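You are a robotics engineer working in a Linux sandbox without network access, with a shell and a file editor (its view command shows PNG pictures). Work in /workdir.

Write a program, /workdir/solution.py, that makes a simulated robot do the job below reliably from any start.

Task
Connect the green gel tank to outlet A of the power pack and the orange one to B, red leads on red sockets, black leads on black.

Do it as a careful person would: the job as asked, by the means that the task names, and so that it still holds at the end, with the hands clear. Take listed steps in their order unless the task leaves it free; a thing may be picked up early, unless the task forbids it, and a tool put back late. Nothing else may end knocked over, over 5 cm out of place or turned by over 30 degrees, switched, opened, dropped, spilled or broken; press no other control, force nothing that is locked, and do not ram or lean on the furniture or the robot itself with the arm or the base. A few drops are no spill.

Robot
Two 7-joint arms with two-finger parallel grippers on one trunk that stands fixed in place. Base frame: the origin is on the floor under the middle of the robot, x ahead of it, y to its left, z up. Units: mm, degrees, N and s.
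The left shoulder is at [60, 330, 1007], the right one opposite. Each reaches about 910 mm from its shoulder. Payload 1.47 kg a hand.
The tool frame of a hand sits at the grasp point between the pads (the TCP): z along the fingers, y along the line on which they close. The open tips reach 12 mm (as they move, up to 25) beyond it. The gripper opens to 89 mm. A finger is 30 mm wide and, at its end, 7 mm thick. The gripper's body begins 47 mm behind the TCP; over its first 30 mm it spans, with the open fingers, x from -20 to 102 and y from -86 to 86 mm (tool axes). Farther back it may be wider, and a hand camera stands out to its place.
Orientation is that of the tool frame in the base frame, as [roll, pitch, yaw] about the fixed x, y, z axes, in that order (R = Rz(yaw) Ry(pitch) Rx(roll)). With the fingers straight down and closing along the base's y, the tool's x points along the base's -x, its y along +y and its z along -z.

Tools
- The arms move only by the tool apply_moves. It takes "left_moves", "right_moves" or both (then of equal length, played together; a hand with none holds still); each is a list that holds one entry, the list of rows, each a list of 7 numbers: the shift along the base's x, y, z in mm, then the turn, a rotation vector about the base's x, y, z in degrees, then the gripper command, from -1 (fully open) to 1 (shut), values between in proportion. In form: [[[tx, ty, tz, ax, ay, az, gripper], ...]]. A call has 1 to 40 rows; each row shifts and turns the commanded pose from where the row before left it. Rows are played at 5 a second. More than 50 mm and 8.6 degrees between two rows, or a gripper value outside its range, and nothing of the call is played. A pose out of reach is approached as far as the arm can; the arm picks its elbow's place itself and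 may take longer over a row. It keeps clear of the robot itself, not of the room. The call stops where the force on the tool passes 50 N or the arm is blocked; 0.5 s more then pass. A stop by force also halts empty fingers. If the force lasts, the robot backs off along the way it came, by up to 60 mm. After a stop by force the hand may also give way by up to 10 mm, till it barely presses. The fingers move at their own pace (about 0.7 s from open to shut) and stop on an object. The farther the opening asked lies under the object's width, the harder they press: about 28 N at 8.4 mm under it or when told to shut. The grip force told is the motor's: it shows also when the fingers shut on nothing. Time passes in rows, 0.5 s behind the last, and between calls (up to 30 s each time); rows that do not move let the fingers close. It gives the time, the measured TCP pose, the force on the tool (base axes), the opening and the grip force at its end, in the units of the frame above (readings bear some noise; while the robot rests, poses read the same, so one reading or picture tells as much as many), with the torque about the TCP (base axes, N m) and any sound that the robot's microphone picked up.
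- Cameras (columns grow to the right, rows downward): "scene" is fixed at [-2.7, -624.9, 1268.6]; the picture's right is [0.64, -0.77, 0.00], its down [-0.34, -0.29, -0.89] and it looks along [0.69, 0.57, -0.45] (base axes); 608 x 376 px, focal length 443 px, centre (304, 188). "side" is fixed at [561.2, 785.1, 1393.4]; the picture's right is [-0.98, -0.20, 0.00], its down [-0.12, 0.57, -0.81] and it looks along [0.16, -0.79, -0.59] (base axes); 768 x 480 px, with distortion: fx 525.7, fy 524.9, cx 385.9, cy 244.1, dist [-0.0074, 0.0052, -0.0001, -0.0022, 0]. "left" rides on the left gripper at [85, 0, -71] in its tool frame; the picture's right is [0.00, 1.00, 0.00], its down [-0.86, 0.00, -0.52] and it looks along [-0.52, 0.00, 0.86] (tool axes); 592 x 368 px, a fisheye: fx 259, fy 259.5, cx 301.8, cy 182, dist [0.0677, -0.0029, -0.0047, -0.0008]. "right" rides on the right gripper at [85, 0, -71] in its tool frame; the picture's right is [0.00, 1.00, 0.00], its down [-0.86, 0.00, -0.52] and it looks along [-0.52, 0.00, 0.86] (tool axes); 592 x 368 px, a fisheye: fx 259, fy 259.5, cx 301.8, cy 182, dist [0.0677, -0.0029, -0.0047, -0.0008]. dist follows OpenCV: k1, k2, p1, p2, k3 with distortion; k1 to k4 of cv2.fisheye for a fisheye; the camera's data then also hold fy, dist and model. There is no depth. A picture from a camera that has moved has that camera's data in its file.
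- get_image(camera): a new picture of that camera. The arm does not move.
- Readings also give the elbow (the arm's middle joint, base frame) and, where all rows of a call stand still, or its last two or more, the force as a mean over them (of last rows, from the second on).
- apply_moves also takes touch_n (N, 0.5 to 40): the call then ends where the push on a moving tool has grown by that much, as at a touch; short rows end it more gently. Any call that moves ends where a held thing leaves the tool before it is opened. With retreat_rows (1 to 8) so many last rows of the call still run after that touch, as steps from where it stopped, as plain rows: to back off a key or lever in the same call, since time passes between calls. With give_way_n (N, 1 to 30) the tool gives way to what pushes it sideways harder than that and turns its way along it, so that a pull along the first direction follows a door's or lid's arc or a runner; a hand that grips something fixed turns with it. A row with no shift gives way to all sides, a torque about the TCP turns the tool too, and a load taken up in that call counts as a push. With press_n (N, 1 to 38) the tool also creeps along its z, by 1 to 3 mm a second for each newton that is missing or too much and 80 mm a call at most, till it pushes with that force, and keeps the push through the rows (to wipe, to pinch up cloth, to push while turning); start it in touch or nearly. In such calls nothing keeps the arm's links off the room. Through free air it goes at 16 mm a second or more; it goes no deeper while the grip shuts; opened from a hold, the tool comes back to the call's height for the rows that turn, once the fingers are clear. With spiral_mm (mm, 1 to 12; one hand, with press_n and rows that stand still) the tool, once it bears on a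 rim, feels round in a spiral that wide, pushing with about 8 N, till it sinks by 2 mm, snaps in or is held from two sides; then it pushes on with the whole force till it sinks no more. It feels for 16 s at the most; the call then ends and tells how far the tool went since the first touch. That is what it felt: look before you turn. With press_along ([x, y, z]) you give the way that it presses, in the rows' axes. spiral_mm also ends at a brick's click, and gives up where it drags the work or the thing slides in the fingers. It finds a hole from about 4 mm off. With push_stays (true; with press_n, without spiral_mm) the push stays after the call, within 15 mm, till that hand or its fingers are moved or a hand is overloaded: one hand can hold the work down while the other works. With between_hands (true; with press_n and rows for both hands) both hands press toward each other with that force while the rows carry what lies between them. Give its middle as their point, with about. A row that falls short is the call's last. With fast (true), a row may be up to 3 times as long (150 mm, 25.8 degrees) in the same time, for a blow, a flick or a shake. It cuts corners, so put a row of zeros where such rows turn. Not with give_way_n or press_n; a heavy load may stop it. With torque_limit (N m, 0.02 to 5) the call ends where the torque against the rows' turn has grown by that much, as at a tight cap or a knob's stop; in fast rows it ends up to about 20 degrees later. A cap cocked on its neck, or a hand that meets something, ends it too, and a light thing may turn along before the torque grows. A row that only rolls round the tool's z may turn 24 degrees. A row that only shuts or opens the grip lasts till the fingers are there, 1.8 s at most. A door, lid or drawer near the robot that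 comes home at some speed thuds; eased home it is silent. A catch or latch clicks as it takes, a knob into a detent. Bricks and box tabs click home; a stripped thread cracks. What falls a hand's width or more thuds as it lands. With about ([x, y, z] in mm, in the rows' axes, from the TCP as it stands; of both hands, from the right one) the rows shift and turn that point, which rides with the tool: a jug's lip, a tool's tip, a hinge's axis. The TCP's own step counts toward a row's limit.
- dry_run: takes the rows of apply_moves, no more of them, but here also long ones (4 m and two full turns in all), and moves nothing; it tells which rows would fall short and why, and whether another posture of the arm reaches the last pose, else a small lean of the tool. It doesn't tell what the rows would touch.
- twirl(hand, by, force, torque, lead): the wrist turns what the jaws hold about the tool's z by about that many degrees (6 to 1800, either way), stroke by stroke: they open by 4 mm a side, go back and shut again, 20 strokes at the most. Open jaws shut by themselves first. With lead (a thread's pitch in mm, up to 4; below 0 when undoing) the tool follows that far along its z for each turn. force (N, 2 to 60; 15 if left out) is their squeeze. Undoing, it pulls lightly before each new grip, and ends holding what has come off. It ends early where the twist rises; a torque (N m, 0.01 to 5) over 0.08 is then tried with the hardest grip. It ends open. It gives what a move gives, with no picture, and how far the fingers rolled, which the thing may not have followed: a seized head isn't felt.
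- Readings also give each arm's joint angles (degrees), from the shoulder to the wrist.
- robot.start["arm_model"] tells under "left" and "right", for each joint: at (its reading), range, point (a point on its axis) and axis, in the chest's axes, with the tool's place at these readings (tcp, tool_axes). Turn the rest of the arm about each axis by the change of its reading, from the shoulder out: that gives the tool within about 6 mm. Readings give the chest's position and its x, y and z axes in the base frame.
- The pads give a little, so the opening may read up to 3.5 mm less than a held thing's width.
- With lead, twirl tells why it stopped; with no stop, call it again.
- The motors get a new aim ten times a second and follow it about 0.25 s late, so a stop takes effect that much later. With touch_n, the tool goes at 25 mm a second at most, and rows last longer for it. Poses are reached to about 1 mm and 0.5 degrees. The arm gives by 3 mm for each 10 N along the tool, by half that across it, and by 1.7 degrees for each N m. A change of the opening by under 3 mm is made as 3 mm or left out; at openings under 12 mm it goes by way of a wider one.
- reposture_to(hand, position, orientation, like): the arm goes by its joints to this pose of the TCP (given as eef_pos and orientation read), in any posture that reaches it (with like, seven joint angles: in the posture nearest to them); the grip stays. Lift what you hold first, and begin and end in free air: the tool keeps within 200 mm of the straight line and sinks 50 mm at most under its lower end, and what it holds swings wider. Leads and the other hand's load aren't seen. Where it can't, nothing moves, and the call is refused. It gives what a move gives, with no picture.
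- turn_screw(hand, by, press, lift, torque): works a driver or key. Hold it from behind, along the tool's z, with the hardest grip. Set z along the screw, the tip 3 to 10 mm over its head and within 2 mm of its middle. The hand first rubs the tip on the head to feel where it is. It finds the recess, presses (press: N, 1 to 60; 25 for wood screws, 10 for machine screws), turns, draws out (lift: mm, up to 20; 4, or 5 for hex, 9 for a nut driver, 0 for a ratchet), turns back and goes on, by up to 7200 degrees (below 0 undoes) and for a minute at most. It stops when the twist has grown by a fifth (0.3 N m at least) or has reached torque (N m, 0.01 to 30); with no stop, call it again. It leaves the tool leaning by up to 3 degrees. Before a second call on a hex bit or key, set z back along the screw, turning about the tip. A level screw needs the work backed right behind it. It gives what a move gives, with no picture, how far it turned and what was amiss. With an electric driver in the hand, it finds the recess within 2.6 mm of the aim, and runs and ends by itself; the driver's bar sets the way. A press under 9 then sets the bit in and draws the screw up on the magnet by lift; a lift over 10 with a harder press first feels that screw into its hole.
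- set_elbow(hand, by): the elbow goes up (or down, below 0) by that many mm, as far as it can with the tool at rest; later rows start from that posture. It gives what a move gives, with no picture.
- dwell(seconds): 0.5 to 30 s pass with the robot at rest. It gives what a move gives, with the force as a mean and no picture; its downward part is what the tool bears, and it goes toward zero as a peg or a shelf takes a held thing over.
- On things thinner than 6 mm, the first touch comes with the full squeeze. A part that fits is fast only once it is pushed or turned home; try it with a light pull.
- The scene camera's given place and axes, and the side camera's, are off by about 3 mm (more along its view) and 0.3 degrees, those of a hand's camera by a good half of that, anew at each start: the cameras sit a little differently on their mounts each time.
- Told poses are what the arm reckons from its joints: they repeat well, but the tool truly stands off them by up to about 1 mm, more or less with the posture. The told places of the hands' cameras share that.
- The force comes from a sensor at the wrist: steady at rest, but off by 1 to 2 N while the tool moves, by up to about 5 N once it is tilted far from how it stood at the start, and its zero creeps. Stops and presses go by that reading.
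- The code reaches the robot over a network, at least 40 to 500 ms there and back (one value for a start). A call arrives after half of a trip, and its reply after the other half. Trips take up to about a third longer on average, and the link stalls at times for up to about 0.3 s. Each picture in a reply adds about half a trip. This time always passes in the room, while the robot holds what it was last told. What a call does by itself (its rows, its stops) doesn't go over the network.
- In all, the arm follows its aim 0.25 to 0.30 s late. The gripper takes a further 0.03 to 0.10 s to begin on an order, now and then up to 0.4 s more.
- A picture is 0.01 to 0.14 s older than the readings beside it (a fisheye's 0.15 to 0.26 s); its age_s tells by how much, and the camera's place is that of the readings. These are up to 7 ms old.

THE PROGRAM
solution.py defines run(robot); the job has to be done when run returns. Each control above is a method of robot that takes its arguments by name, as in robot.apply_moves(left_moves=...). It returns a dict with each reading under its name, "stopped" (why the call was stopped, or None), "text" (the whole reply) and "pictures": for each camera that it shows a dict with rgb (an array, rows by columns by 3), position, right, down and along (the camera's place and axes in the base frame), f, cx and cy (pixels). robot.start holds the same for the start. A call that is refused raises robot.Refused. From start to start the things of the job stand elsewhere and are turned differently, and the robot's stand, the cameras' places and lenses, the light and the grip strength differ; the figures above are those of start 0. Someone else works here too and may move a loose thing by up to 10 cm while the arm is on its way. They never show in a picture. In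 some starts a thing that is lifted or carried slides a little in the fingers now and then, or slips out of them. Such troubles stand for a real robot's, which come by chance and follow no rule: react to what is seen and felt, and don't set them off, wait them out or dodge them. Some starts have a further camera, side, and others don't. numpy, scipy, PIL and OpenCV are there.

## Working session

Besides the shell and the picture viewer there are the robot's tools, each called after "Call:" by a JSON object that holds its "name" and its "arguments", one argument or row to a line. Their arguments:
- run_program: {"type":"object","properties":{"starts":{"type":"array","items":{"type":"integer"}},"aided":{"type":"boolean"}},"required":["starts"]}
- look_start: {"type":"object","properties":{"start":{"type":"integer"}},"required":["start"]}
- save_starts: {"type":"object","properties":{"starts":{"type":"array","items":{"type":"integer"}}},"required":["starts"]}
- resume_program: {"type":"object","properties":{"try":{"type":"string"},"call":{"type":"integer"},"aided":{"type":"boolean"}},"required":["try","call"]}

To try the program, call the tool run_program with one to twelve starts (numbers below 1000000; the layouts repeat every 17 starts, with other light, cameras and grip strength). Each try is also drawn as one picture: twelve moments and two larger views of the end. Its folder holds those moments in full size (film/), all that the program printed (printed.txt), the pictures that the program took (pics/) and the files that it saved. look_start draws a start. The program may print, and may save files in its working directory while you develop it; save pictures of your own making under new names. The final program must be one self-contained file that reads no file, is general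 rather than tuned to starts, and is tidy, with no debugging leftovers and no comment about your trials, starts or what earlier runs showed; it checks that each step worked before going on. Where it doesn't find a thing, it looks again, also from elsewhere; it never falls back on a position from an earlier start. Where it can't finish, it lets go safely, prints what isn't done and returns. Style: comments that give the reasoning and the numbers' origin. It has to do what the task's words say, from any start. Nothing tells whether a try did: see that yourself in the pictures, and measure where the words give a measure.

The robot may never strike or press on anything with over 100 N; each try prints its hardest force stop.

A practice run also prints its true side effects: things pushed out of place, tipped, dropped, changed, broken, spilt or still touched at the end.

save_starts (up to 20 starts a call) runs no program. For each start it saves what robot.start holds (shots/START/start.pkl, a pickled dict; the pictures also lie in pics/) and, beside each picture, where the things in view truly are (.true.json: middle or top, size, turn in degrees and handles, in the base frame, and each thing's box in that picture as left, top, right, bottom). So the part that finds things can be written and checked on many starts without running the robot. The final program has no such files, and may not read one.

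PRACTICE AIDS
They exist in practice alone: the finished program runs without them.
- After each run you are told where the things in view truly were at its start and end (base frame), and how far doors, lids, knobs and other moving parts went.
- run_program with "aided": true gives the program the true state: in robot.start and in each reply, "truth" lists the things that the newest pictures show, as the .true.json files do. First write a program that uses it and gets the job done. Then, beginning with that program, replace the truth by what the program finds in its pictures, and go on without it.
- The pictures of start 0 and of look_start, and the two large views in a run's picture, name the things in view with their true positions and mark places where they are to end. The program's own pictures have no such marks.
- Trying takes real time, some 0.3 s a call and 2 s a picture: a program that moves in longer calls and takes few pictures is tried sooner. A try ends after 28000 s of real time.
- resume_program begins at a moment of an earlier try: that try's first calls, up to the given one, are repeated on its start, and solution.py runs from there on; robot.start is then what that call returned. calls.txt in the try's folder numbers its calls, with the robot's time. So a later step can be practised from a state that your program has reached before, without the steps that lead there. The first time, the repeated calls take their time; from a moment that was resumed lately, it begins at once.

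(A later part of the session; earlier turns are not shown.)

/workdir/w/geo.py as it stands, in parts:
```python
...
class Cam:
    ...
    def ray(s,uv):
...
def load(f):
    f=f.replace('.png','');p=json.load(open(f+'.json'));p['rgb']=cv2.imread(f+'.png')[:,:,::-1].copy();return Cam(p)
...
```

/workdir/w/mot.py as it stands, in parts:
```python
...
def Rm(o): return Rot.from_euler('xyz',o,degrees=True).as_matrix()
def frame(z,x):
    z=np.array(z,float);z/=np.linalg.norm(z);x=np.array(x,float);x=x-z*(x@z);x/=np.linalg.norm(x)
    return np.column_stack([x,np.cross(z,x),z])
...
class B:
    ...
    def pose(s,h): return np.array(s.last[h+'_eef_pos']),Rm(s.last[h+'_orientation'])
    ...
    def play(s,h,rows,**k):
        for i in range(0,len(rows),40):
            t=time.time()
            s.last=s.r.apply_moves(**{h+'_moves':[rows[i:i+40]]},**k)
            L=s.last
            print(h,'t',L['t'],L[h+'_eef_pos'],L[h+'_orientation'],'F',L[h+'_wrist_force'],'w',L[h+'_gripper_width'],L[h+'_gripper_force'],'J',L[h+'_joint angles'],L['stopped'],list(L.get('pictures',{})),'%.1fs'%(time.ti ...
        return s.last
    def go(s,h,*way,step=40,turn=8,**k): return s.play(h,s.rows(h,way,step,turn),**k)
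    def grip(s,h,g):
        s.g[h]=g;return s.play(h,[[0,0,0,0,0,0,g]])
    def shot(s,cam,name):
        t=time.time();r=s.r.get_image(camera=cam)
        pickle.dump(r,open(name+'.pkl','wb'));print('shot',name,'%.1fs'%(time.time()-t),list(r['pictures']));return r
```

View /workdir/w/m.png

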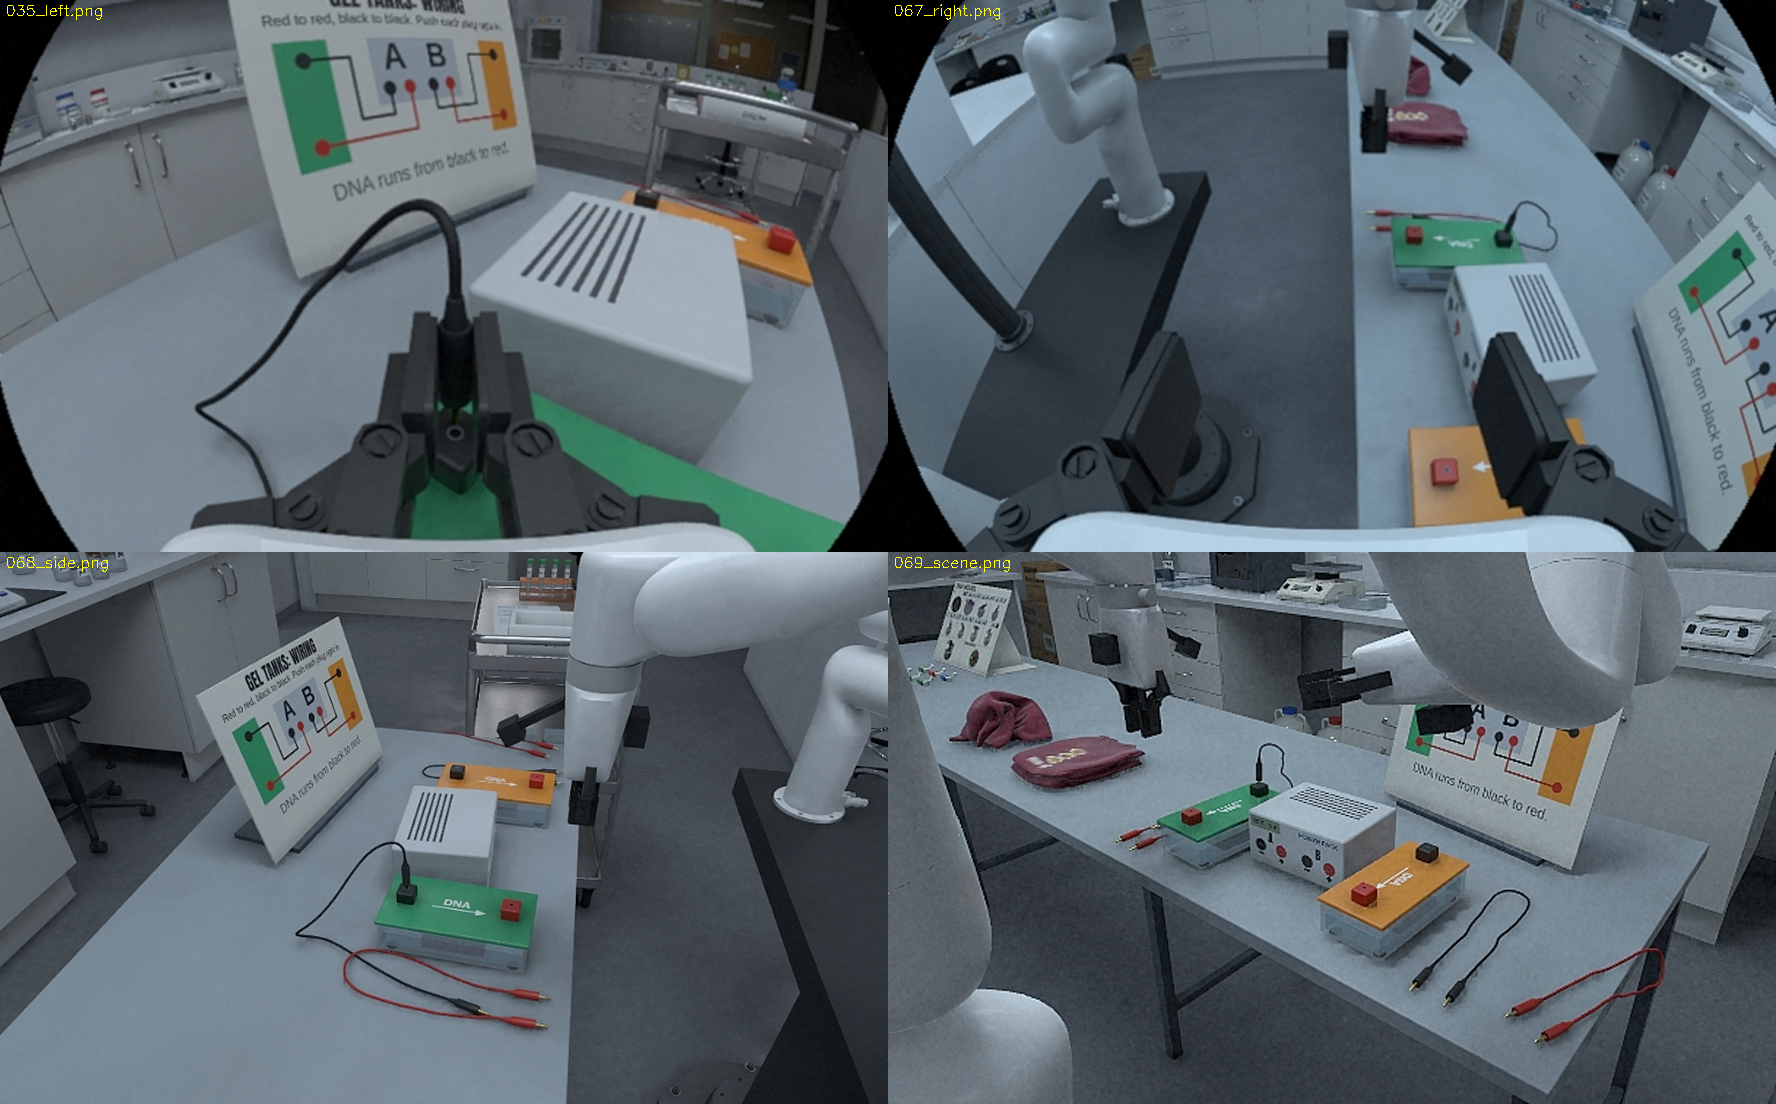

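```bash
cd /workdir
cat > w/kin.py <<'E'
import numpy as np,pickle
from scipy.spatial.transform import Rotation as Rot
def chain(m,q):
    R=np.eye(3);t=np.array([0,0,1007.]);P=[];A=[]
    for p,a,q0,qi in zip(m['point'],m['axis'],m['at'],q):
        p=np.array(p);a=np.array(a)/np.linalg.norm(a)
        P.append(R@p+t);A.append(R@a)
        Q=Rot.from_rotvec(a*(qi-q0),degrees=True).as_matrix()
        t=t+R@(p-Q@p);R=R@Q
    return np.array(P),np.array(A),R@np.array(m['tcp'])+t,R@np.array(m['tool_axes']).T
def jac(m,q):
    P,A,p,R=chain(m,q)
    return np.vstack([np.cross(A,p-P).T/1000,A.T])
E
cat > w/t2.py <<'E'
import sys;sys.path.insert(0,'w')
from kin import *
from geo import *
from mot import frame,Rm
import re
from scipy.optimize import nnls
np.set_printoptions(precision=2,suppress=True,linewidth=150)
m=pickle.load(open('shots/0/start.pkl','rb'))['arm_model']['left']
L=open('runs/005_start0/printed.txt').read().split('\n')
A=[];B=[]
R0=Rm([-92.9,-90,-141.9])
for i,l in enumerate(L):
    if l.startswith('cmd'):
        z=float(l.split()[1]);v=[np.array(eval(x)) for x in re.findall(r'\[[^\[\]]+\]',L[i+1])]
        tq=np.array(eval(re.findall(r'\[[^\[\]]+\]',L[i+2])[0]))
        p,o,F,q=v[:4]
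        d=np.r_[(p-[733.6,171.8,z+0.8]),Rot.from_matrix(Rm(o)@R0.T).as_rotvec()*300]
        J=jac(m,q);tau=J.T@np.r_[F,tq]
        A.append(J*tau*np.array([1000]*3+[300]*3)[:,None]);B.append(d)
        if len(A)==1:print(chain(m,q)[2],p)
c,res=nnls(np.vstack(A),np.concatenate(B));print(1/np.maximum(c,1e-9),res)
for a,b in list(zip(A,B))[::2]: print(b,a@c-b)
C=J@np.diag(c)@J.T;print(C[:3,:3]*1000)
c=load('runs/005_start0/pics/067_right')
for n,(x,y) in dict(boxTL=(1329,32),boxBL=(1329,68),bodyL=(1350,100),camR=(1473,65),camB=(1457,85),tipL=(1361,153),tipR=(1387,153),bodyR=(1410,40)).items():
    r=c.ray((np.array([x-888,y])+.5)/1.5-.5);P=c.p+r*(130-c.p[1])/r[1];print(n,P[0]-520.3,999.1-P[2])
E
python3 w/t2.py
```

```text
[733.89 171.24 856.04] [734.  172.1 856.3]
[8.73e+02 7.42e+02 1.00e+09 1.00e+09 2.11e+03 2.40e+02 3.34e+01] 5.8040833055896215
[0.4 0.3 0.6 0.  0.  0. ] [-0.39 -0.22 -0.67  0.11 -0.06  0.05]
[-0.4   0.    6.6  -1.39 -2.22 -1.05] [ 1.06 -0.69 -0.41 -0.8  -0.36  0.09]
[ 0.1  -0.4  11.4  -2.86 -3.75 -2.09] [ 1.01 -0.99 -0.34 -1.25 -0.63  0.27]
[ 0.8  -1.6  14.9  -4.33 -5.91 -2.62] [ 0.6  -0.64 -0.08 -0.83 -0.34  0.04]
[ 1.8  -3.2  18.   -5.28 -7.81 -2.62] [-0.12  0.35 -0.5  -0.37 -0.08 -0.43]
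[ 1.4  -3.1  16.   -5.6  -6.92 -3.14] [ 0.01 -0.03 -0.02  0.14 -0.21  0.01]
[ 1.4  -2.9  19.6  -6.96 -8.51 -3.66] [ 0.38 -0.84  0.49 -0.07 -0.27 -0.25]
[  1.3   -3.2   22.9   -8.72 -10.45  -4.71] [ 0.69 -0.78 -0.16  0.74  0.46  0.33]
[  1.6   -3.8   25.6   -9.48 -11.86  -4.71] [ 0.63 -0.74 -0.22  0.73  0.52 -0.2 ]
[[ 0.1   0.17  0.1 ]
 [ 0.17  0.59 -0.11]
 [ 0.1  -0.11  0.84]]
boxTL -52.92083166495894 -123.61077243091324
boxBL -53.601238330137505 -83.87002457184815
bodyL -30.64309307562371 -45.93917388363741
camR 103.60263330604607 -94.03179731185548
camB 89.13886472641752 -68.95867926367248
tipL -16.284346856473917 24.00695064845786
tipR 15.883701015377824 23.552660751531107
bodyR 31.206039584338328 -116.78392022364426
```

```bash
cd /workdir
cat w/mot.py > solution.py; cat >> solution.py <<'E'
def az(d): return np.array([np.cos(np.radians(d)),np.sin(np.radians(d)),0])
def run(robot):
    b=B(robot);D=np.array([0,0,-1.]);log=[]
    for h,s in (('left',1),('right',-1)):
        b.g[h]=1
        sites=[([560,430],frame(D,[1,0,0])),([740,440],frame(D+.5*az(-20),[1,0,0])),([545,0],frame(D,[-1,.3,0])),([600,400],frame(D+1.1*az(-70),[0,0,1]))] if s>0 else [([545,0],frame(D,[-1,-.3,0])),([650,-400],frame(D+.9*az(60),[0,0,1]))]
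        for xy,R in sites:
            p,R0=b.pose(h)
            b.go(h,([p[0],p[1],950],None),([*xy,950],R),([*xy,790],R))
            b.go(h,([*xy,745],None),step=3,touch_n=3)
            b.play(h,[[0,0,2,0,0,0,1],[0,0,0,0,0,0,1]])
            p,R=b.pose(h);cur=np.zeros(3);base=dict(b.last)
            for d in ([0,0,-8],[0,0,-16],[4,0,-16],[-4,0,-16],[0,0,-16],[0,4,-16],[0,-4,-16],[0,0,-8],[0,0,0]):
                d=np.array(d,float)
                r=b.play(h,[[*map(float,d-cur),0,0,0,1]]+[[0,0,0,0,0,0,1]]*3);cur=d
                if r['stopped']: break
                log.append((h,base,d,dict(r)))
        p,R0=b.pose(h)
        b.go(h,([p[0],p[1],950],None),([420,300*s,1000],frame(D,[1,0,0])))
    pickle.dump(log,open('log.pkl','wb'))
E
```

```text
(no output)
```

Call:
{"name": "run_program", "arguments": {
  "starts": [0]
}}

```text
start 0: the program ran to its end; ended at 163 s after 76 calls; force stops 0; side effects: none; picture: runs/006_start0/film.png
truly, at the start (base frame, mm): red lead middle [707.0, 269.0, 743.0]; red banana plug middle [556.0, 248.0, 746.0], turned -91.0 degrees; red banana plug middle [557.0, 293.0, 746.0], turned -91.0 degrees; black lead middle [784.0, 311.0, 742.0]; black banana plug middle [630.0, 289.0, 746.0], turned -91.0 degrees; black banana plug middle [631.0, 335.0, 746.0], turned -91.0 degrees; black lead middle [717.0, -321.0, 742.0]; black banana plug middle [563.0, -309.0, 746.0], turned -86.0 degrees; black banana plug middle [566.0, -353.0, 746.0], turned -86.0 degrees; red lead middle [731.0, -494.0, 731.0]; red banana plug middle [594.0, -429.0, 746.0], turned -111.0 degrees; red banana plug middle [579.0, -471.0, 746.0], turned -110.0 degrees; electrophoresis tank middle [670.0, 157.0, 780.0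], turned 178.0 degrees; gel power pack middle [719.0, -16.0, 787.0], turned -87.0 degrees
truly, at the end (base frame, mm): red lead middle [707.0, 269.0, 743.0]; red banana plug middle [556.0, 248.0, 746.0], turned -91.0 degrees; red banana plug middle [557.0, 293.0, 746.0], turned -91.0 degrees; black lead middle [784.0, 311.0, 742.0]; black banana plug middle [630.0, 289.0, 746.0], turned -91.0 degrees; black banana plug middle [631.0, 335.0, 746.0], turned -91.0 degrees; black lead middle [717.0, -321.0, 742.0]; black banana plug middle [563.0, -309.0, 746.0], turned -86.0 degrees; black banana plug middle [566.0, -353.0, 746.0], turned -86.0 degrees; red lead middle [731.0, -494.0, 731.0]; red banana plug middle [594.0, -429.0, 746.0], turned -111.0 degrees; red banana plug middle [579.0, -471.0, 746.0], turned -110.0 degrees; electrophoresis tank middle [670.0, 157.0, 780.0], turned 178.0 degrees; electrophoresis tank middle [662.0, -201.0, 780.0], turned 179.0 degrees; folded red t-shirt middle [699.0, 669.0, 771.0], turned -89.0 degrees; folded red t-shirt middle [690.0, 672.0, 750.0], turned -91.0 degrees
0.3, -163.4] F [-2.7, 1.2, 19.3] w 0.0 22.6 J [42.0, 38.2, -9.1, 98.7, 8.7, 43.4, -168.1] None [] 1.0s
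right t 134.2 [548.0, 1.3, 764.5] [179.9, 0.2, -163.5] F [1.1, -0.1, 7.8] w 0.0 23.1 J [42.2, 38.3, -9.3, 98.6, 8.3, 43.6, -167.6] None [] 1.1s
right t 135.7 [544.4, -0.1, 766.6] [-179.9, -0.1, -163.5] F [0.1, 0.0, -0.2] w 0.0 22.8 J [42.3, 37.6, -9.2, 99.2, 8.0, 44.0, -167.4] None [] 0.9s
right t 141.9 [651.0, -399.8, 789.2] [179.7, -42.1, 60.3] F [-0.1, -0.2, 0.0] w 0.0 22.7 J [2.5, 39.0, -25.4, 103.1, 73.8, 59.9, -128.4] None [] 4.0s
right t 144.6 [650.2, -400.3, 768.4] [179.7, -42.0, 60.3] F [-0.2, -0.3, 0.8] w 0.0 22.9 J [1.6, 41.4, -24.2, 102.6, 75.3, 59.0, -130.4] stopped in row 10 (right hand): the force on the tool changed by as much as was asked; the commanded pose now lies on the row's line, as far along as the tool got [] 1.6s
right t 145.7 [650.2, -400.1, 770.4] [179.6, -42.0, 60.3] F [-0.1, 0.0, 0.1] w 0.0 23.0 J [1.7, 41.1, -24.3, 102.7, 75.2, 59.0, -130.2] None [] 0.9s
right t 147.2 [650.4, -400.3, 768.3] [179.5, -42.0, 60.4] F [-3.9, 0.2, 11.0] w 0.0 22.5 J [1.5, 41.4, -24.1, 102.5, 75.3, 58.9, -130.4] None [] 1.0s
right t 148.7 [650.4, -400.4, 768.3] [179.6, -42.3, 60.5] F [-11.5, 1.7, 25.4] w 0.0 22.7 J [1.2, 41.6, -23.9, 102.3, 75.3, 59.2, -130.6] None [] 1.4s
right t 150.2 [653.8, -400.9, 768.0] [179.8, -42.2, 60.5] F [-13.9, 1.6, 25.5] w 0.0 22.7 J [1.0, 42.2, -23.8, 101.2, 75.0, 59.5, -130.0] None [] 1.1s
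right t 151.8 [653.3, -400.8, 768.3] [178.3, -42.6, 61.4] F [2.8, 0.4, 18.9] w 0.0 22.4 J [0.9, 41.6, -23.5, 102.3, 76.1, 58.6, -131.7] None [] 1.0s
right t 153.2 [653.5, -400.8, 768.3] [178.9, -42.4, 60.9] F [-4.2, 0.9, 22.0] w 0.0 22.7 J [0.9, 41.8, -23.6, 101.9, 75.6, 58.8, -130.9] None [] 1.0s
right t 154.7 [653.6, -400.6, 768.3] [178.8, -42.1, 60.8] F [-4.5, -3.0, 21.7] w 0.0 22.4 J [1.2, 41.6, -23.6, 102.1, 75.6, 58.4, -130.8] None [] 1.1s
right t 156.2 [653.6, -401.0, 768.2] [179.3, -42.6, 60.8] F [-6.3, 4.1, 22.7] w 0.0 22.5 J [0.6, 42.0, -23.4, 101.6, 75.4, 59.3, -130.8] None [] 1.0s
right t 157.8 [653.6, -400.7, 768.3] [179.0, -42.1, 60.8] F [2.9, -0.5, 8.0] w 0.0 22.1 J [1.0, 41.6, -23.4, 102.1, 75.4, 58.4, -130.7] None [] 1.0s
right t 159.3 [650.0, -399.2, 770.3] [179.7, -41.8, 60.3] F [-0.1, -0.1, 0.4] w 0.0 22.4 J [1.3, 40.9, -23.6, 102.8, 74.6, 58.5, -129.9] None [] 1.0s
right t 163.3 [420.1, -300.9, 1000.0] [-180.0, 0.0, -0.1] F [-0.2, 0.0, -0.2] w 0.0 22.8 J [14.3, -22.5, -8.4, 133.4, -3.5, 68.9, 7.9] None [] 2.7s
```

```bash
cd /workdir; cat > w/t3.py <<'E'
import sys;sys.path.insert(0,'w')
from kin import *
from mot import Rm
from scipy.optimize import nnls
np.set_printoptions(precision=2,suppress=True,linewidth=150)
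M=pickle.load(open('shots/0/start.pkl','rb'))['arm_model']
log=pickle.load(open('runs/006_start0/log.pkl','rb'))
for hand in ('left','right',None):
  A=[];B=[];G=[]
  for h,base,d,r in log:
    if hand and h!=hand: continue
    e=np.r_[np.array(r[h+'_eef_pos'])-base[h+'_eef_pos']-d,Rot.from_matrix(Rm(r[h+'_orientation'])@Rm(base[h+'_orientation']).T).as_rotvec()*300]
    J=jac(M[h],r[h+'_joint angles']);W=np.r_[r[h+'_wrist_force'],r[h+'_torque']];tau=J.T@W
    A.append(J*tau*np.array([1000]*3+[300]*3)[:,None]);B.append(e);G.append(W)
  c,res=nnls(np.vstack(A),np.concatenate(B));print(hand,1/np.maximum(c,1e-9),res/np.sqrt(len(B)*6))
for a,b,w in list(zip(A,B,G))[1::3]: print(w[:3],b,a@c-b)
E
python3 w/t3.py
```

```text
left [1.82e+03 5.51e+02 5.21e+02 1.00e+09 1.54e+02 2.56e+02 1.00e+09] 1.8566508772557957
right [1.00e+09 5.70e+02 3.47e+02 1.00e+09 1.00e+09 2.29e+02 2.39e+01] 1.6635978880930886
None [1.74e+03 5.70e+02 5.05e+02 1.00e+09 3.54e+02 2.50e+02 3.99e+01] 1.8622078079548499
[-13.9  -3.1  29.3] [ 0.6   0.2  14.   -1.05 -0.    0.52] [ 2.06  0.29 -5.56 -0.15 -3.65 -0.12]
[-8.8 -2.2 26.6] [ 2.7   0.7  13.9  -0.52 -0.52  0.52] [ 0.82  0.17 -5.21 -0.22 -4.18  0.41]
[-1.5 -0.3 10.4] [ 2.7   0.7   5.9   0.   -0.52  0.52] [-0.72  0.06 -1.94 -0.06 -2.12  0.34]
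[-8.9 -1.6 18.9] [ 0.5   0.2  14.   -0.35 -1.6  -0.74] [ 3.98  1.16 -1.11  0.87 -4.11  1.85]
[-3.4 -0.7 16.1] [ 3.1   0.5  13.8   0.41 -5.22  0.  ] [ 1.61  1.44 -0.95  0.81 -0.94  1.24]
[3.  0.8 5.3] [ 3.1   0.5   5.9   0.84 -4.66 -0.31] [-0.76  1.28  0.06  0.33  1.42  1.25]
[-10.    4.9  25.1] [ 1.2   0.4  13.6  -0.65 -0.35  0.  ] [ 2.89 -0.32 -3.48 -2.71 -2.3   1.51]
[-4.2  1.9 22.3] [ 3.6  -0.2  13.8  -0.8  -0.85  0.  ] [ 2.01  0.39 -3.15 -2.88 -3.39  2.06]
[ 2.2 -1.   8. ] [ 3.5  -0.2   5.8  -1.1  -1.86 -0.  ] [ 0.39  0.56 -0.59 -0.71 -1.41  1.32]
[-11.1  -3.6  25.6] [ 0.1  -0.1  13.8   0.03 -2.16 -0.43] [ 2.65 -2.04 -3.01 -1.19 -1.34 -0.26]
[-4.3 -2.3 24.5] [ 2.2   0.4  13.5   0.69 -4.69 -0.43] [ 2.86 -1.59 -1.24 -0.88 -1.64 -0.49]
[ 1.6 -0.3 10. ] [ 2.4   0.4   5.7   0.8  -3.04  0.  ] [ 0.87 -0.46  0.24 -0.34 -0.94 -0.22]
[-12.6  -7.6  25.5] [ 1.    0.   13.8   0.65 -0.35 -0.52] [ 1.15  1.75 -3.11  2.08 -1.95  0.33]
[-5.7 -4.4 21.6] [ 3.5   1.   14.1   1.3  -0.71 -0.52] [ 0.46  0.58 -3.17  1.88 -3.38 -0.18]
[ 1.1 -0.1  7.8] [ 3.5   1.    6.1   1.45 -1.21 -0.52] [-0.66 -0.19 -0.95  0.42 -1.68  0.27]
[-11.5   1.7  25.4] [ 0.2  -0.3  13.9   1.37 -0.78  1.05] [ 4.1   2.23 -0.76  2.03 -4.26 -1.15]
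[-4.2  0.9 22. ] [ 3.3  -0.7  13.9   0.49 -3.39  0.68] [ 1.68  1.7  -0.69  1.91 -2.64 -1.28]
[ 2.9 -0.5  8. ] [ 3.4  -0.6   5.9  -0.69 -2.29  0.51] [-0.7   0.02  0.18  0.96 -1.15 -1.29]
```

```bash
cd /workdir; cat > w/t3.py <<'E'
import sys;sys.path.insert(0,'w')
from kin import *
from mot import Rm
import re
from scipy.optimize import nnls
np.set_printoptions(precision=2,suppress=True,linewidth=170)
M=pickle.load(open('shots/0/start.pkl','rb'))['arm_model']
log=pickle.load(open('runs/006_start0/log.pkl','rb'))
D=[]
for h,base,d,r in log:
    e=np.r_[np.array(r[h+'_eef_pos'])-base[h+'_eef_pos']-d,Rot.from_matrix(Rm(r[h+'_orientation'])@Rm(base[h+'_orientation']).T).as_rotvec()*300]
    D.append((h,r[h+'_joint angles'],Rm(r[h+'_orientation']),np.r_[r[h+'_wrist_force'],r[h+'_torque']],e))
L=open('runs/005_start0/printed.txt').read().split('\n');R0=Rm([-92.9,-90,-141.9])
for i,l in enumerate(L):
    if l.startswith('cmd'):
        z=float(l.split()[1]);p,o,F,q=[np.array(eval(x)) for x in re.findall(r'\[[^\[\]]+\]',L[i+1])][:4]
        tq=np.array(eval(re.findall(r'\[[^\[\]]+\]',L[i+2])[0]))
        D.append(('left',q,Rm(o),np.r_[F,tq],np.r_[(p-[733.6,171.8,z+0.8]),Rot.from_matrix(Rm(o)@R0.T).as_rotvec()*300]))
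A=[];B=[]
for h,q,R,W,e in D:
    J=jac(M[h],q);tau=J.T@W;z=R[:,2];Fz=z*(z@W[:3])
    X=np.c_[J*tau*np.array([1000]*3+[300]*3)[:,None],np.r_[Fz,0,0,0],np.r_[W[:3]-Fz,0,0,0],np.r_[0,0,0,W[3:]*np.radians(1)*300]]
    A.append(X);B.append(e)
c,res=nnls(np.vstack(A),np.concatenate(B));print(1/np.maximum(c[:7],1e-9),c[7:],res/np.sqrt(len(B)*6))
for a,b,d in list(zip(A,B,D))[1::3]: print(d[3],b,a@c-b)
E
python3 w/t3.py
```

```text
[1.42e+03 1.23e+03 7.12e+02 7.84e+02 1.52e+03 5.55e+02 1.00e+09] [0.29 0.19 1.66] 0.44299512519395584
[-13.9   -3.1   29.3   -0.09   0.34  -0.04] [ 0.6   0.2  14.   -1.05 -0.    0.52] [-0.51 -0.06 -0.42 -0.04  0.29 -0.47]
[-8.8  -2.2  26.6  -0.07  0.42  0.02] [ 2.7   0.7  13.9  -0.52 -0.52  0.52] [-0.29 -0.19 -0.33 -0.08  0.46 -0.05]
[-1.5  -0.3  10.4  -0.04  0.15  0.05] [ 2.7   0.7   5.9   0.   -0.52  0.52] [-0.54 -0.09  0.07 -0.16 -0.35  0.08]
[-8.9  -1.6  18.9  -0.11  0.31 -0.01] [ 0.5   0.2  14.   -0.35 -1.6  -0.74] [ 1.25  0.71 -0.12  0.12 -0.02  0.74]
[-3.4  -0.7  16.1  -0.04  0.1   0.01] [ 3.1   0.5  13.8   0.41 -5.22  0.  ] [ 0.63  0.8  -0.19  0.3   1.12  0.31]
[ 3.    0.8   5.3  -0.01 -0.09  0.01] [ 3.1   0.5   5.9   0.84 -4.66 -0.31] [ 0.25  0.84  0.26 -0.09  1.02  0.73]
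[-10.     4.9   25.1    0.17   0.25   0.01] [ 1.2   0.4  13.6  -0.65 -0.35  0.  ] [ 0.35 -0.36  0.27  0.09  0.01  0.49]
[-4.2   1.9  22.3   0.15  0.31  0.03] [ 3.6  -0.2  13.8  -0.8  -0.85  0.  ] [ 0.22 -0.91  0.09 -0.28 -0.09  0.52]
[ 2.2  -1.    8.    0.05  0.02  0.02] [ 3.5  -0.2   5.8  -1.1  -1.86 -0.  ] [-0.   -0.9   0.48  0.25 -0.51  0.27]
[-11.1   -3.6   25.6   -0.05   0.07  -0.01] [ 0.1  -0.1  13.8   0.03 -2.16 -0.43] [-0.2  -0.33 -0.06 -0.34  0.01  0.4 ]
[-4.3  -2.3  24.5   0.01 -0.12 -0.01] [ 2.2   0.4  13.5   0.69 -4.69 -0.43] [ 0.18 -0.18  0.92  0.25 -0.26  0.15]
[ 1.6  -0.3  10.    0.05 -0.12  0.03] [ 2.4   0.4   5.7   0.8  -3.04  0.  ] [-0.16  0.04  0.79  0.36 -0.23  0.08]
[-12.6   -7.6   25.5   -0.16   0.19   0.  ] [ 1.    0.   13.8   0.65 -0.35 -0.52] [-1.2   0.27 -0.16 -0.23  0.06  0.51]
[-5.7  -4.4  21.6  -0.12  0.24 -0.02] [ 3.5   1.   14.1   1.3  -0.71 -0.52] [-0.55  0.17 -0.59  0.04 -0.57  0.08]
[ 1.1  -0.1   7.8   0.01  0.04  0.02] [ 3.5   1.    6.1   1.45 -1.21 -0.52] [-0.41  0.22  0.07  0.14 -0.81  0.48]
[-11.5    1.7   25.4    0.14   0.29   0.02] [ 0.2  -0.3  13.9   1.37 -0.78  1.05] [ 0.77 -0.11  0.3   0.6  -0.74 -0.01]
[-4.2   0.9  22.    0.1   0.09  0.  ] [ 3.3  -0.7  13.9   0.49 -3.39  0.68] [ 0.5  -0.08  0.24  0.51 -0.76 -0.  ]
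[ 2.9  -0.5   8.    0.   -0.08 -0.01] [ 3.4  -0.6   5.9  -0.69 -2.29  0.51] [ 0.21 -0.42  0.6   0.25 -1.27 -0.56]
[-2.3   1.    4.4  -0.01  0.03 -0.02] [-0.3  -0.1   3.7  -0.46 -0.94 -0.52] [ 0.41  0.26 -0.44 -0.07 -0.11  0.13]
[-8.1   3.1  14.8  -0.12  0.12 -0.13] [ 0.1  -0.4  11.4  -2.86 -3.75 -2.09] [ 0.04  0.44 -0.45  0.17  0.41 -0.01]
[-7.4   2.   20.7  -0.27  0.   -0.09] [ 1.   -2.2  16.5  -4.85 -6.83 -2.62] [ 0.59  0.24  0.26 -0.23 -0.08  0.02]
[-7.7   1.2  19.9  -0.31 -0.05 -0.11] [ 1.4  -3.1  16.   -5.6  -6.92 -3.14] [-0.15  0.26  0.14  0.02 -0.14  0.1 ]
[-11.8    2.4   26.7   -0.42  -0.04  -0.15] [ 1.2  -3.1  21.3  -7.33 -8.89 -4.19] [-0.05 -0.09 -0.09 -0.12 -0.11  0.21]
[-13.2    2.8   31.5   -0.59  -0.14  -0.22] [  1.6   -3.8   25.6   -9.48 -11.86  -4.71] [ 0.06 -0.07 -0.25 -0.22  0.22 -0.37]
```

```bash
cd /workdir
cat w/mot.py w/kin.py > solution.py; cat >> solution.py <<'E'
def az(d): return np.array([np.cos(np.radians(d)),np.sin(np.radians(d)),0])
D=np.array([0,0,-1.]);U=-D
def G(w): return 1-2*w/89
class J(B):
    def things(s,name): return [t for t in s.last['truth'] if name in t['name']]
    def look(s,h,tag):
        s.n+=1;r=s.shot(h,f'{s.n:03d}_{tag}');s.last=dict(s.last,truth=r['truth']);return r
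    def comp(s,h):
        Jm=jac(s.r.start['arm_model'][h],s.last[h+'_joint angles']);z=s.pose(h)[1][:,2]
        C=Jm@np.diag(1/np.array([1400,1200,750,750,1000,550,1e9]))@Jm.T
        C[:3,:3]+=(0.19*np.eye(3)+0.10*np.outer(z,z))/1000;C[3:,3:]+=np.radians(1.66)*np.eye(3)
        return C*np.array([1000]*3+[57.3]*3)[:,None]
    def W(s,h): return np.r_[s.last[h+'_wrist_force'],s.last[h+'_torque']]
    def bear(s,h,f,adv,Rn,tip,W0,n=3):
        p,R=s.pose(h);u=-Rn[:,0];r=R@tip
        Wd=np.r_[-f*u,np.cross(r/1000,-f*u)]
        d=-s.comp(h)@(Wd-(s.W(h)-W0))
        d[:3]+=adv*u+r-Rn@tip;d[3:]+=Rot.from_matrix(Rn@R.T).as_rotvec(degrees=True)
        return s.play(h,[[*map(float,d/n),1]]*n)
    def pick(s,h,t):
        a=t['yaw']+90;c=np.array(t['centre'])+6.5*az(a);R=frame(D,az(a))
        p,_=s.pose(h);s.g[h]=G(22)
        s.go(h,([p[0],p[1],max(p[2],930)],None),([*c[:2],930],R))
        s.look(h,'high')
        s.go(h,([*c[:2],830],None))
        s.look(h,'near')
        s.go(h,([*c[:2],775],None),step=10)
        s.go(h,([*c[:2],758],None),step=1.5,touch_n=3)
        s.play(h,[[0,0,1,0,0,0,s.g[h]]])
        s.grip(h,1);s.look(h,'held')
        p,R=s.pose(h);s.go(h,(p+[0,0,60],None),step=15)
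    def held(s,h):
        p,R=s.pose(h);t=min(s.things('plug'),key=lambda t:np.linalg.norm(t['centre']-p))
        c=R.T@(t['centre']-p);print('   held',c.round(1),t['tilt']);return c
    def insert(s,h,hole,R):
        u=-R[:,0];tip=np.array([-35.5,0,20.5])
        s.go(h,(hole-25*u-R@tip,R),step=15)
        s.look(h,'hover')
        c=s.held(h);tip=np.array([c[0]-29,0,c[2]])
        s.go(h,(hole-5*u-R@tip+6*R[:,1],R),step=8)
        s.go(h,(hole+5*u-R@tip+6*R[:,1],R),step=1.2,touch_n=2.5)
        p,R1=s.pose(h);print('   face at',(p+R1@tip-hole)@u);hole=hole+u*((p+R1@tip-hole)@u)
        s.go(h,(p-5*u,R),(hole-5*u-R@tip,R),step=3)
        s.look(h,'close');s.held(h)
        s.go(h,(hole-1*u-R@tip,R),step=2)
        W0=s.W(h)
        def depth(): p,R1=s.pose(h);return (p+R1@tip-hole)@u
        f=2;adv=1;last=depth()
        for i in range(20):
            r=s.bear(h,f,adv,R,tip,W0);d=depth();Wm=s.W(h)-W0
            print('   PUSH f',f,'adv',adv,'depth %.1f'%d,'F',(R.T@Wm[:3]).round(1),r.get('heard'),[(t['centre'],t['yaw']) for t in s.things('pack')]);s.held(h)
            if r.get('heard') or f>=36: break
            if d-last>0.7+0*adv and -Wm[:3]@u<f+2: adv=2.5
            else: f+=4;adv=0.5
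            last=d
        for i in range(2): s.bear(h,0,0,R,tip,W0)
        print('   rest',depth(),(s.W(h)-W0).round(1))
        s.grip(h,G(22));s.look(h,'seated')
        p,R1=s.pose(h);s.go(h,(p-45*R[:,2]-5*u,R),step=15);s.look(h,'after')
def run(robot):
    b=J(robot)
    for h,sg in (('left',1),('right',-1)):
        p,R=b.pose(h);b.go(h,([420,330*sg,1080],frame(D,[0,-sg,0])),(None,frame(D,[1,0,0])))
    for h,sg in (('left',1),('right',-1)):
        for col in ('red','black'):
            for end in ('tank','pack'):
                p,R=b.pose(h)
                b.go(h,([p[0],p[1],max(p[2],960)],None),([640,330*sg,1000],frame(D+[.28,0,0],[1,0,0])))
                b.look(h,'survey');b.look('scene','scene')
                b.last=dict(b.last,truth=b.r.get_image(camera=h)['truth']) if not b.things('pack') else b.last
                pack=b.things('pack')[0];tank=[t for t in b.things('tank') if sg*(t['centre'][1]-pack['centre'][1])>0][0]
                pl=[t for t in b.things(col+' banana') if sg*(t['centre'][1]-pack['centre'][1])>120 and t['tilt']>60]
                pl.sort(key=lambda t:sg*t['centre'][1]);print(col,end,pl)
                t=pl[0] if sg*(pl[0]['centre'][1]-tank['centre'][1])>112 else pl[-1]
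                b.pick(h,t)
                p,R=b.pose(h)
                if end=='tank':
                    hole=np.array([*tank['centre'][:2],821])+az(tank['yaw'])*(76 if col=='red' else -76)
                    R=frame(az(-55*sg),U)
                    b.go(h,([p[0],p[1],880],None),(hole+[0,40*sg,100]-20*R[:,2],R),(hole+[0,0,85]-20*R[:,2],R),step=30)
                else:
                    n=az(pack['yaw']+90);l=az(pack['yaw']+180)
                    hole=np.array([*pack['centre'][:2],782])-75*n+l*{(1,'black'):68,(1,'red'):26,(-1,'black'):-26,(-1,'red'):-68}[sg,col]
                    R=frame(D,-n);q=hole-60*n
                    b.go(h,([p[0],p[1],950],None),([(p[0]+q[0])/2,(p[1]+q[1])/2,980],frame(D,[0,-sg,0])),([*q[:2],950],R),step=30)
                    b.look(h,'packhigh')
                b.insert(h,hole,R)
                p,R=b.pose(h)
                if end=='pack': b.go(h,([p[0],p[1],1000],None),([600,200*sg,1000],frame(D,[0,-sg,0])))
                else: b.go(h,(p-30*R[:,2]+[0,0,110],None))
        b.go(h,([420,330*sg,1080],frame(D,[1,0,0])))
    b.look('scene','end');b.look('side','end')
E
```

```text
(no output)
```

Call:
{"name": "run_program", "arguments": {
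  "starts": [3],
  "aided": true
}}

```text
start 3: the program ran to its end; ended at 467 s after 345 calls; force stops 4, the hardest at 59 N; side effects: gel green tank tipped; picture: runs/007_start3/film.png
truly, at the start (base frame, mm): red lead middle [803.0, 343.0, 742.0]; red banana plug middle [650.0, 323.0, 746.0], turned -91.0 degrees; red banana plug middle [651.0, 368.0, 746.0], turned -91.0 degrees; black lead middle [761.0, 421.0, 742.0]; black banana plug middle [606.0, 417.0, 746.0], turned -97.0 degrees; black banana plug middle [611.0, 462.0, 746.0], turned -97.0 degrees; black lead middle [796.0, -281.0, 742.0]; black banana plug middle [643.0, -257.0, 746.0], turned -91.0 degrees; black banana plug middle [642.0, -301.0, 746.0], turned -91.0 degrees; red lead middle [742.0, -363.0, 742.0]; red banana plug middle [588.0, -349.0, 746.0], turned -87.0 degrees; red banana plug middle [591.0, -394.0, 746.0], turned -87.0 degrees; electrophoresis tank middle [679.0, 215.0, 780.0], turned -177.0 degrees; gel power pack middle [721.0, 40.0, 787.0], turned -90.0 degrees; electrophoresis tank middle [652.0, -147.0, 780.0], turned -179.0 degrees
truly, at the end (base frame, mm): red lead middle [719.0, 93.0, 765.0]; red banana plug middle [727.0, 22.0, 780.0], turned 108.0 degrees; red banana plug middle [663.0, 128.0, 812.0], turned -165.0 degrees; black lead middle [817.0, 212.0, 832.0]; black banana plug middle [811.0, 155.0, 814.0], turned -160.0 degrees; black banana plug middle [672.0, 134.0, 821.0], turned -27.0 degrees; black lead middle [732.0, -127.0, 807.0]; black banana plug middle [730.0, -33.0, 746.0], turned 80.0 degrees; black banana plug middle [727.0, -145.0, 834.0], turned -35.0 degrees; red lead middle [683.0, -92.0, 797.0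]; red banana plug middle [577.0, -148.0, 834.0], turned -42.0 degrees; red banana plug middle [753.0, -68.0, 780.0], turned 108.0 degrees; electrophoresis tank middle [727.0, 193.0, 800.0], turned -169.0 degrees; gel power pack middle [820.0, 26.0, 787.0], turned -72.0 degrees; electrophoresis tank middle [652.0, -147.0, 780.0], turned -179.0 degrees; wiring chart middle [1031.0, 16.0, 891.0], turned -79.0 degrees
PUSH f 18 adv 2.5 depth 51.4 F [12.9 -1.6  0.2] None [([815.0, 26.0, 787.0], -74.0)]
   held [-6.  -0.4 20.3] 91
right t 450.1 [714.7, -19.3, 817.2] [-179.8, 0.9, 177.7] F [-13.3, -1.9, 0.0] w 11.2 28.1 J [20.9, 73.9, 20.6, 26.1, -20.6, 81.0, -147.7] None [] 1.1s
   PUSH f 18 adv 2.5 depth 51.5 F [13.  -1.6  0.3] None [([815.0, 26.0, 787.0], -74.0)]
   held [-6.  -0.4 20.3] 91
right t 451.6 [718.9, -24.5, 819.6] [179.8, 1.0, 177.8] F [-11.1, -2.1, -0.9] w 11.2 27.9 J [21.2, 75.5, 19.7, 22.5, -19.5, 82.3, -149.1] None [] 4.6s
   PUSH f 22 adv 0.5 depth 55.9 F [10.7 -1.7  1.2] None [([817.0, 26.0, 787.0], -73.0)]
   held [-6.8 -0.3 20.7] 91
right t 452.7 [719.0, -24.5, 819.6] [179.8, 1.0, 177.8] F [-10.9, -2.2, -1.0] w 11.2 28.0 J [21.2, 75.5, 19.7, 22.5, -19.6, 82.3, -149.1] None [] 2.3s
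   PUSH f 22 adv 2.5 depth 56.0 F [10.5 -1.8  1.3] None [([817.0, 26.0, 787.0], -73.0)]
   held [-6.7 -0.3 20.7] 91
right t 453.8 [720.9, -26.4, 820.3] [179.8, 1.4, 177.9] F [-11.8, -1.7, -1.4] w 11.2 28.2 J [21.0, 74.1, 17.4, 24.9, -17.4, 80.8, -149.5] None [] 2.7s
   PUSH f 26 adv 0.5 depth 58.1 F [11.5 -1.3  1.7] None [([819.0, 26.0, 787.0], -72.0)]
   held [-6.6 -0.4 20.5] 92
right t 455.1 [723.2, -29.5, 822.2] [179.9, 1.6, 177.6] F [-12.6, -1.5, -0.4] w 11.2 28.2 J [21.2, 74.9, 16.8, 23.1, -17.1, 81.5, -149.7] None [] 3.4s
   PUSH f 26 adv 2.5 depth 60.6 F [12.3 -1.1  0.7] None [([820.0, 26.0, 787.0], -72.0)]
   held [-6.2 -0.3 20.4] 92
right t 456.5 [720.6, -31.8, 823.2] [-180.0, 0.8, 177.6] F [0.0, -0.7, 0.4] w 11.2 27.9 J [21.1, 73.9, 15.5, 24.5, -15.4, 81.8, -150.0] None [] 3.1s
right t 457.9 [719.3, -34.0, 824.2] [179.7, 0.4, 178.1] F [0.2, -0.7, 0.3] w 11.2 27.7 J [23.2, 70.8, 3.5, 29.3, -3.3, 79.5, -153.1] None [] 3.5s
   rest 56.40286507067832 [ 0.5  0.1  0.  -0.   0.   0. ]
right t 459.1 [719.0, -33.5, 823.2] [179.7, 0.4, 178.1] F [0.0, -1.1, 0.6] w 22.0 0.0 J [23.2, 70.8, 3.6, 29.4, -3.4, 79.4, -153.1] None [] 2.1s
shot 075_seated 0.9s ['right']
right t 460.5 [717.4, -33.6, 834.9] [179.7, 0.4, 178.1] F [0.2, -0.7, 0.3] w 22.0 0.0 J [23.2, 69.3, 3.7, 30.3, -3.5, 80.0, -153.0] None [] 0.8s
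shot 076_after 0.7s ['right']
right t 461.6 [715.9, -34.0, 855.8] [179.7, 0.4, 178.1] F [0.0, -0.9, 0.4] w 22.0 0.0 J [23.6, 71.9, 3.3, 22.1, -3.0, 85.6, -153.3] None [] 0.7s
right t 466.9 [419.3, -331.2, 1079.1] [-179.8, 0.0, 0.0] F [-0.3, -1.1, 0.2] w 22.0 0.1 J [18.2, -24.0, -14.7, 121.0, -5.8, 82.3, 5.6] None [] 3.1s
shot 077_end 0.6s ['scene']
shot 078_end 0.9s ['side']
```

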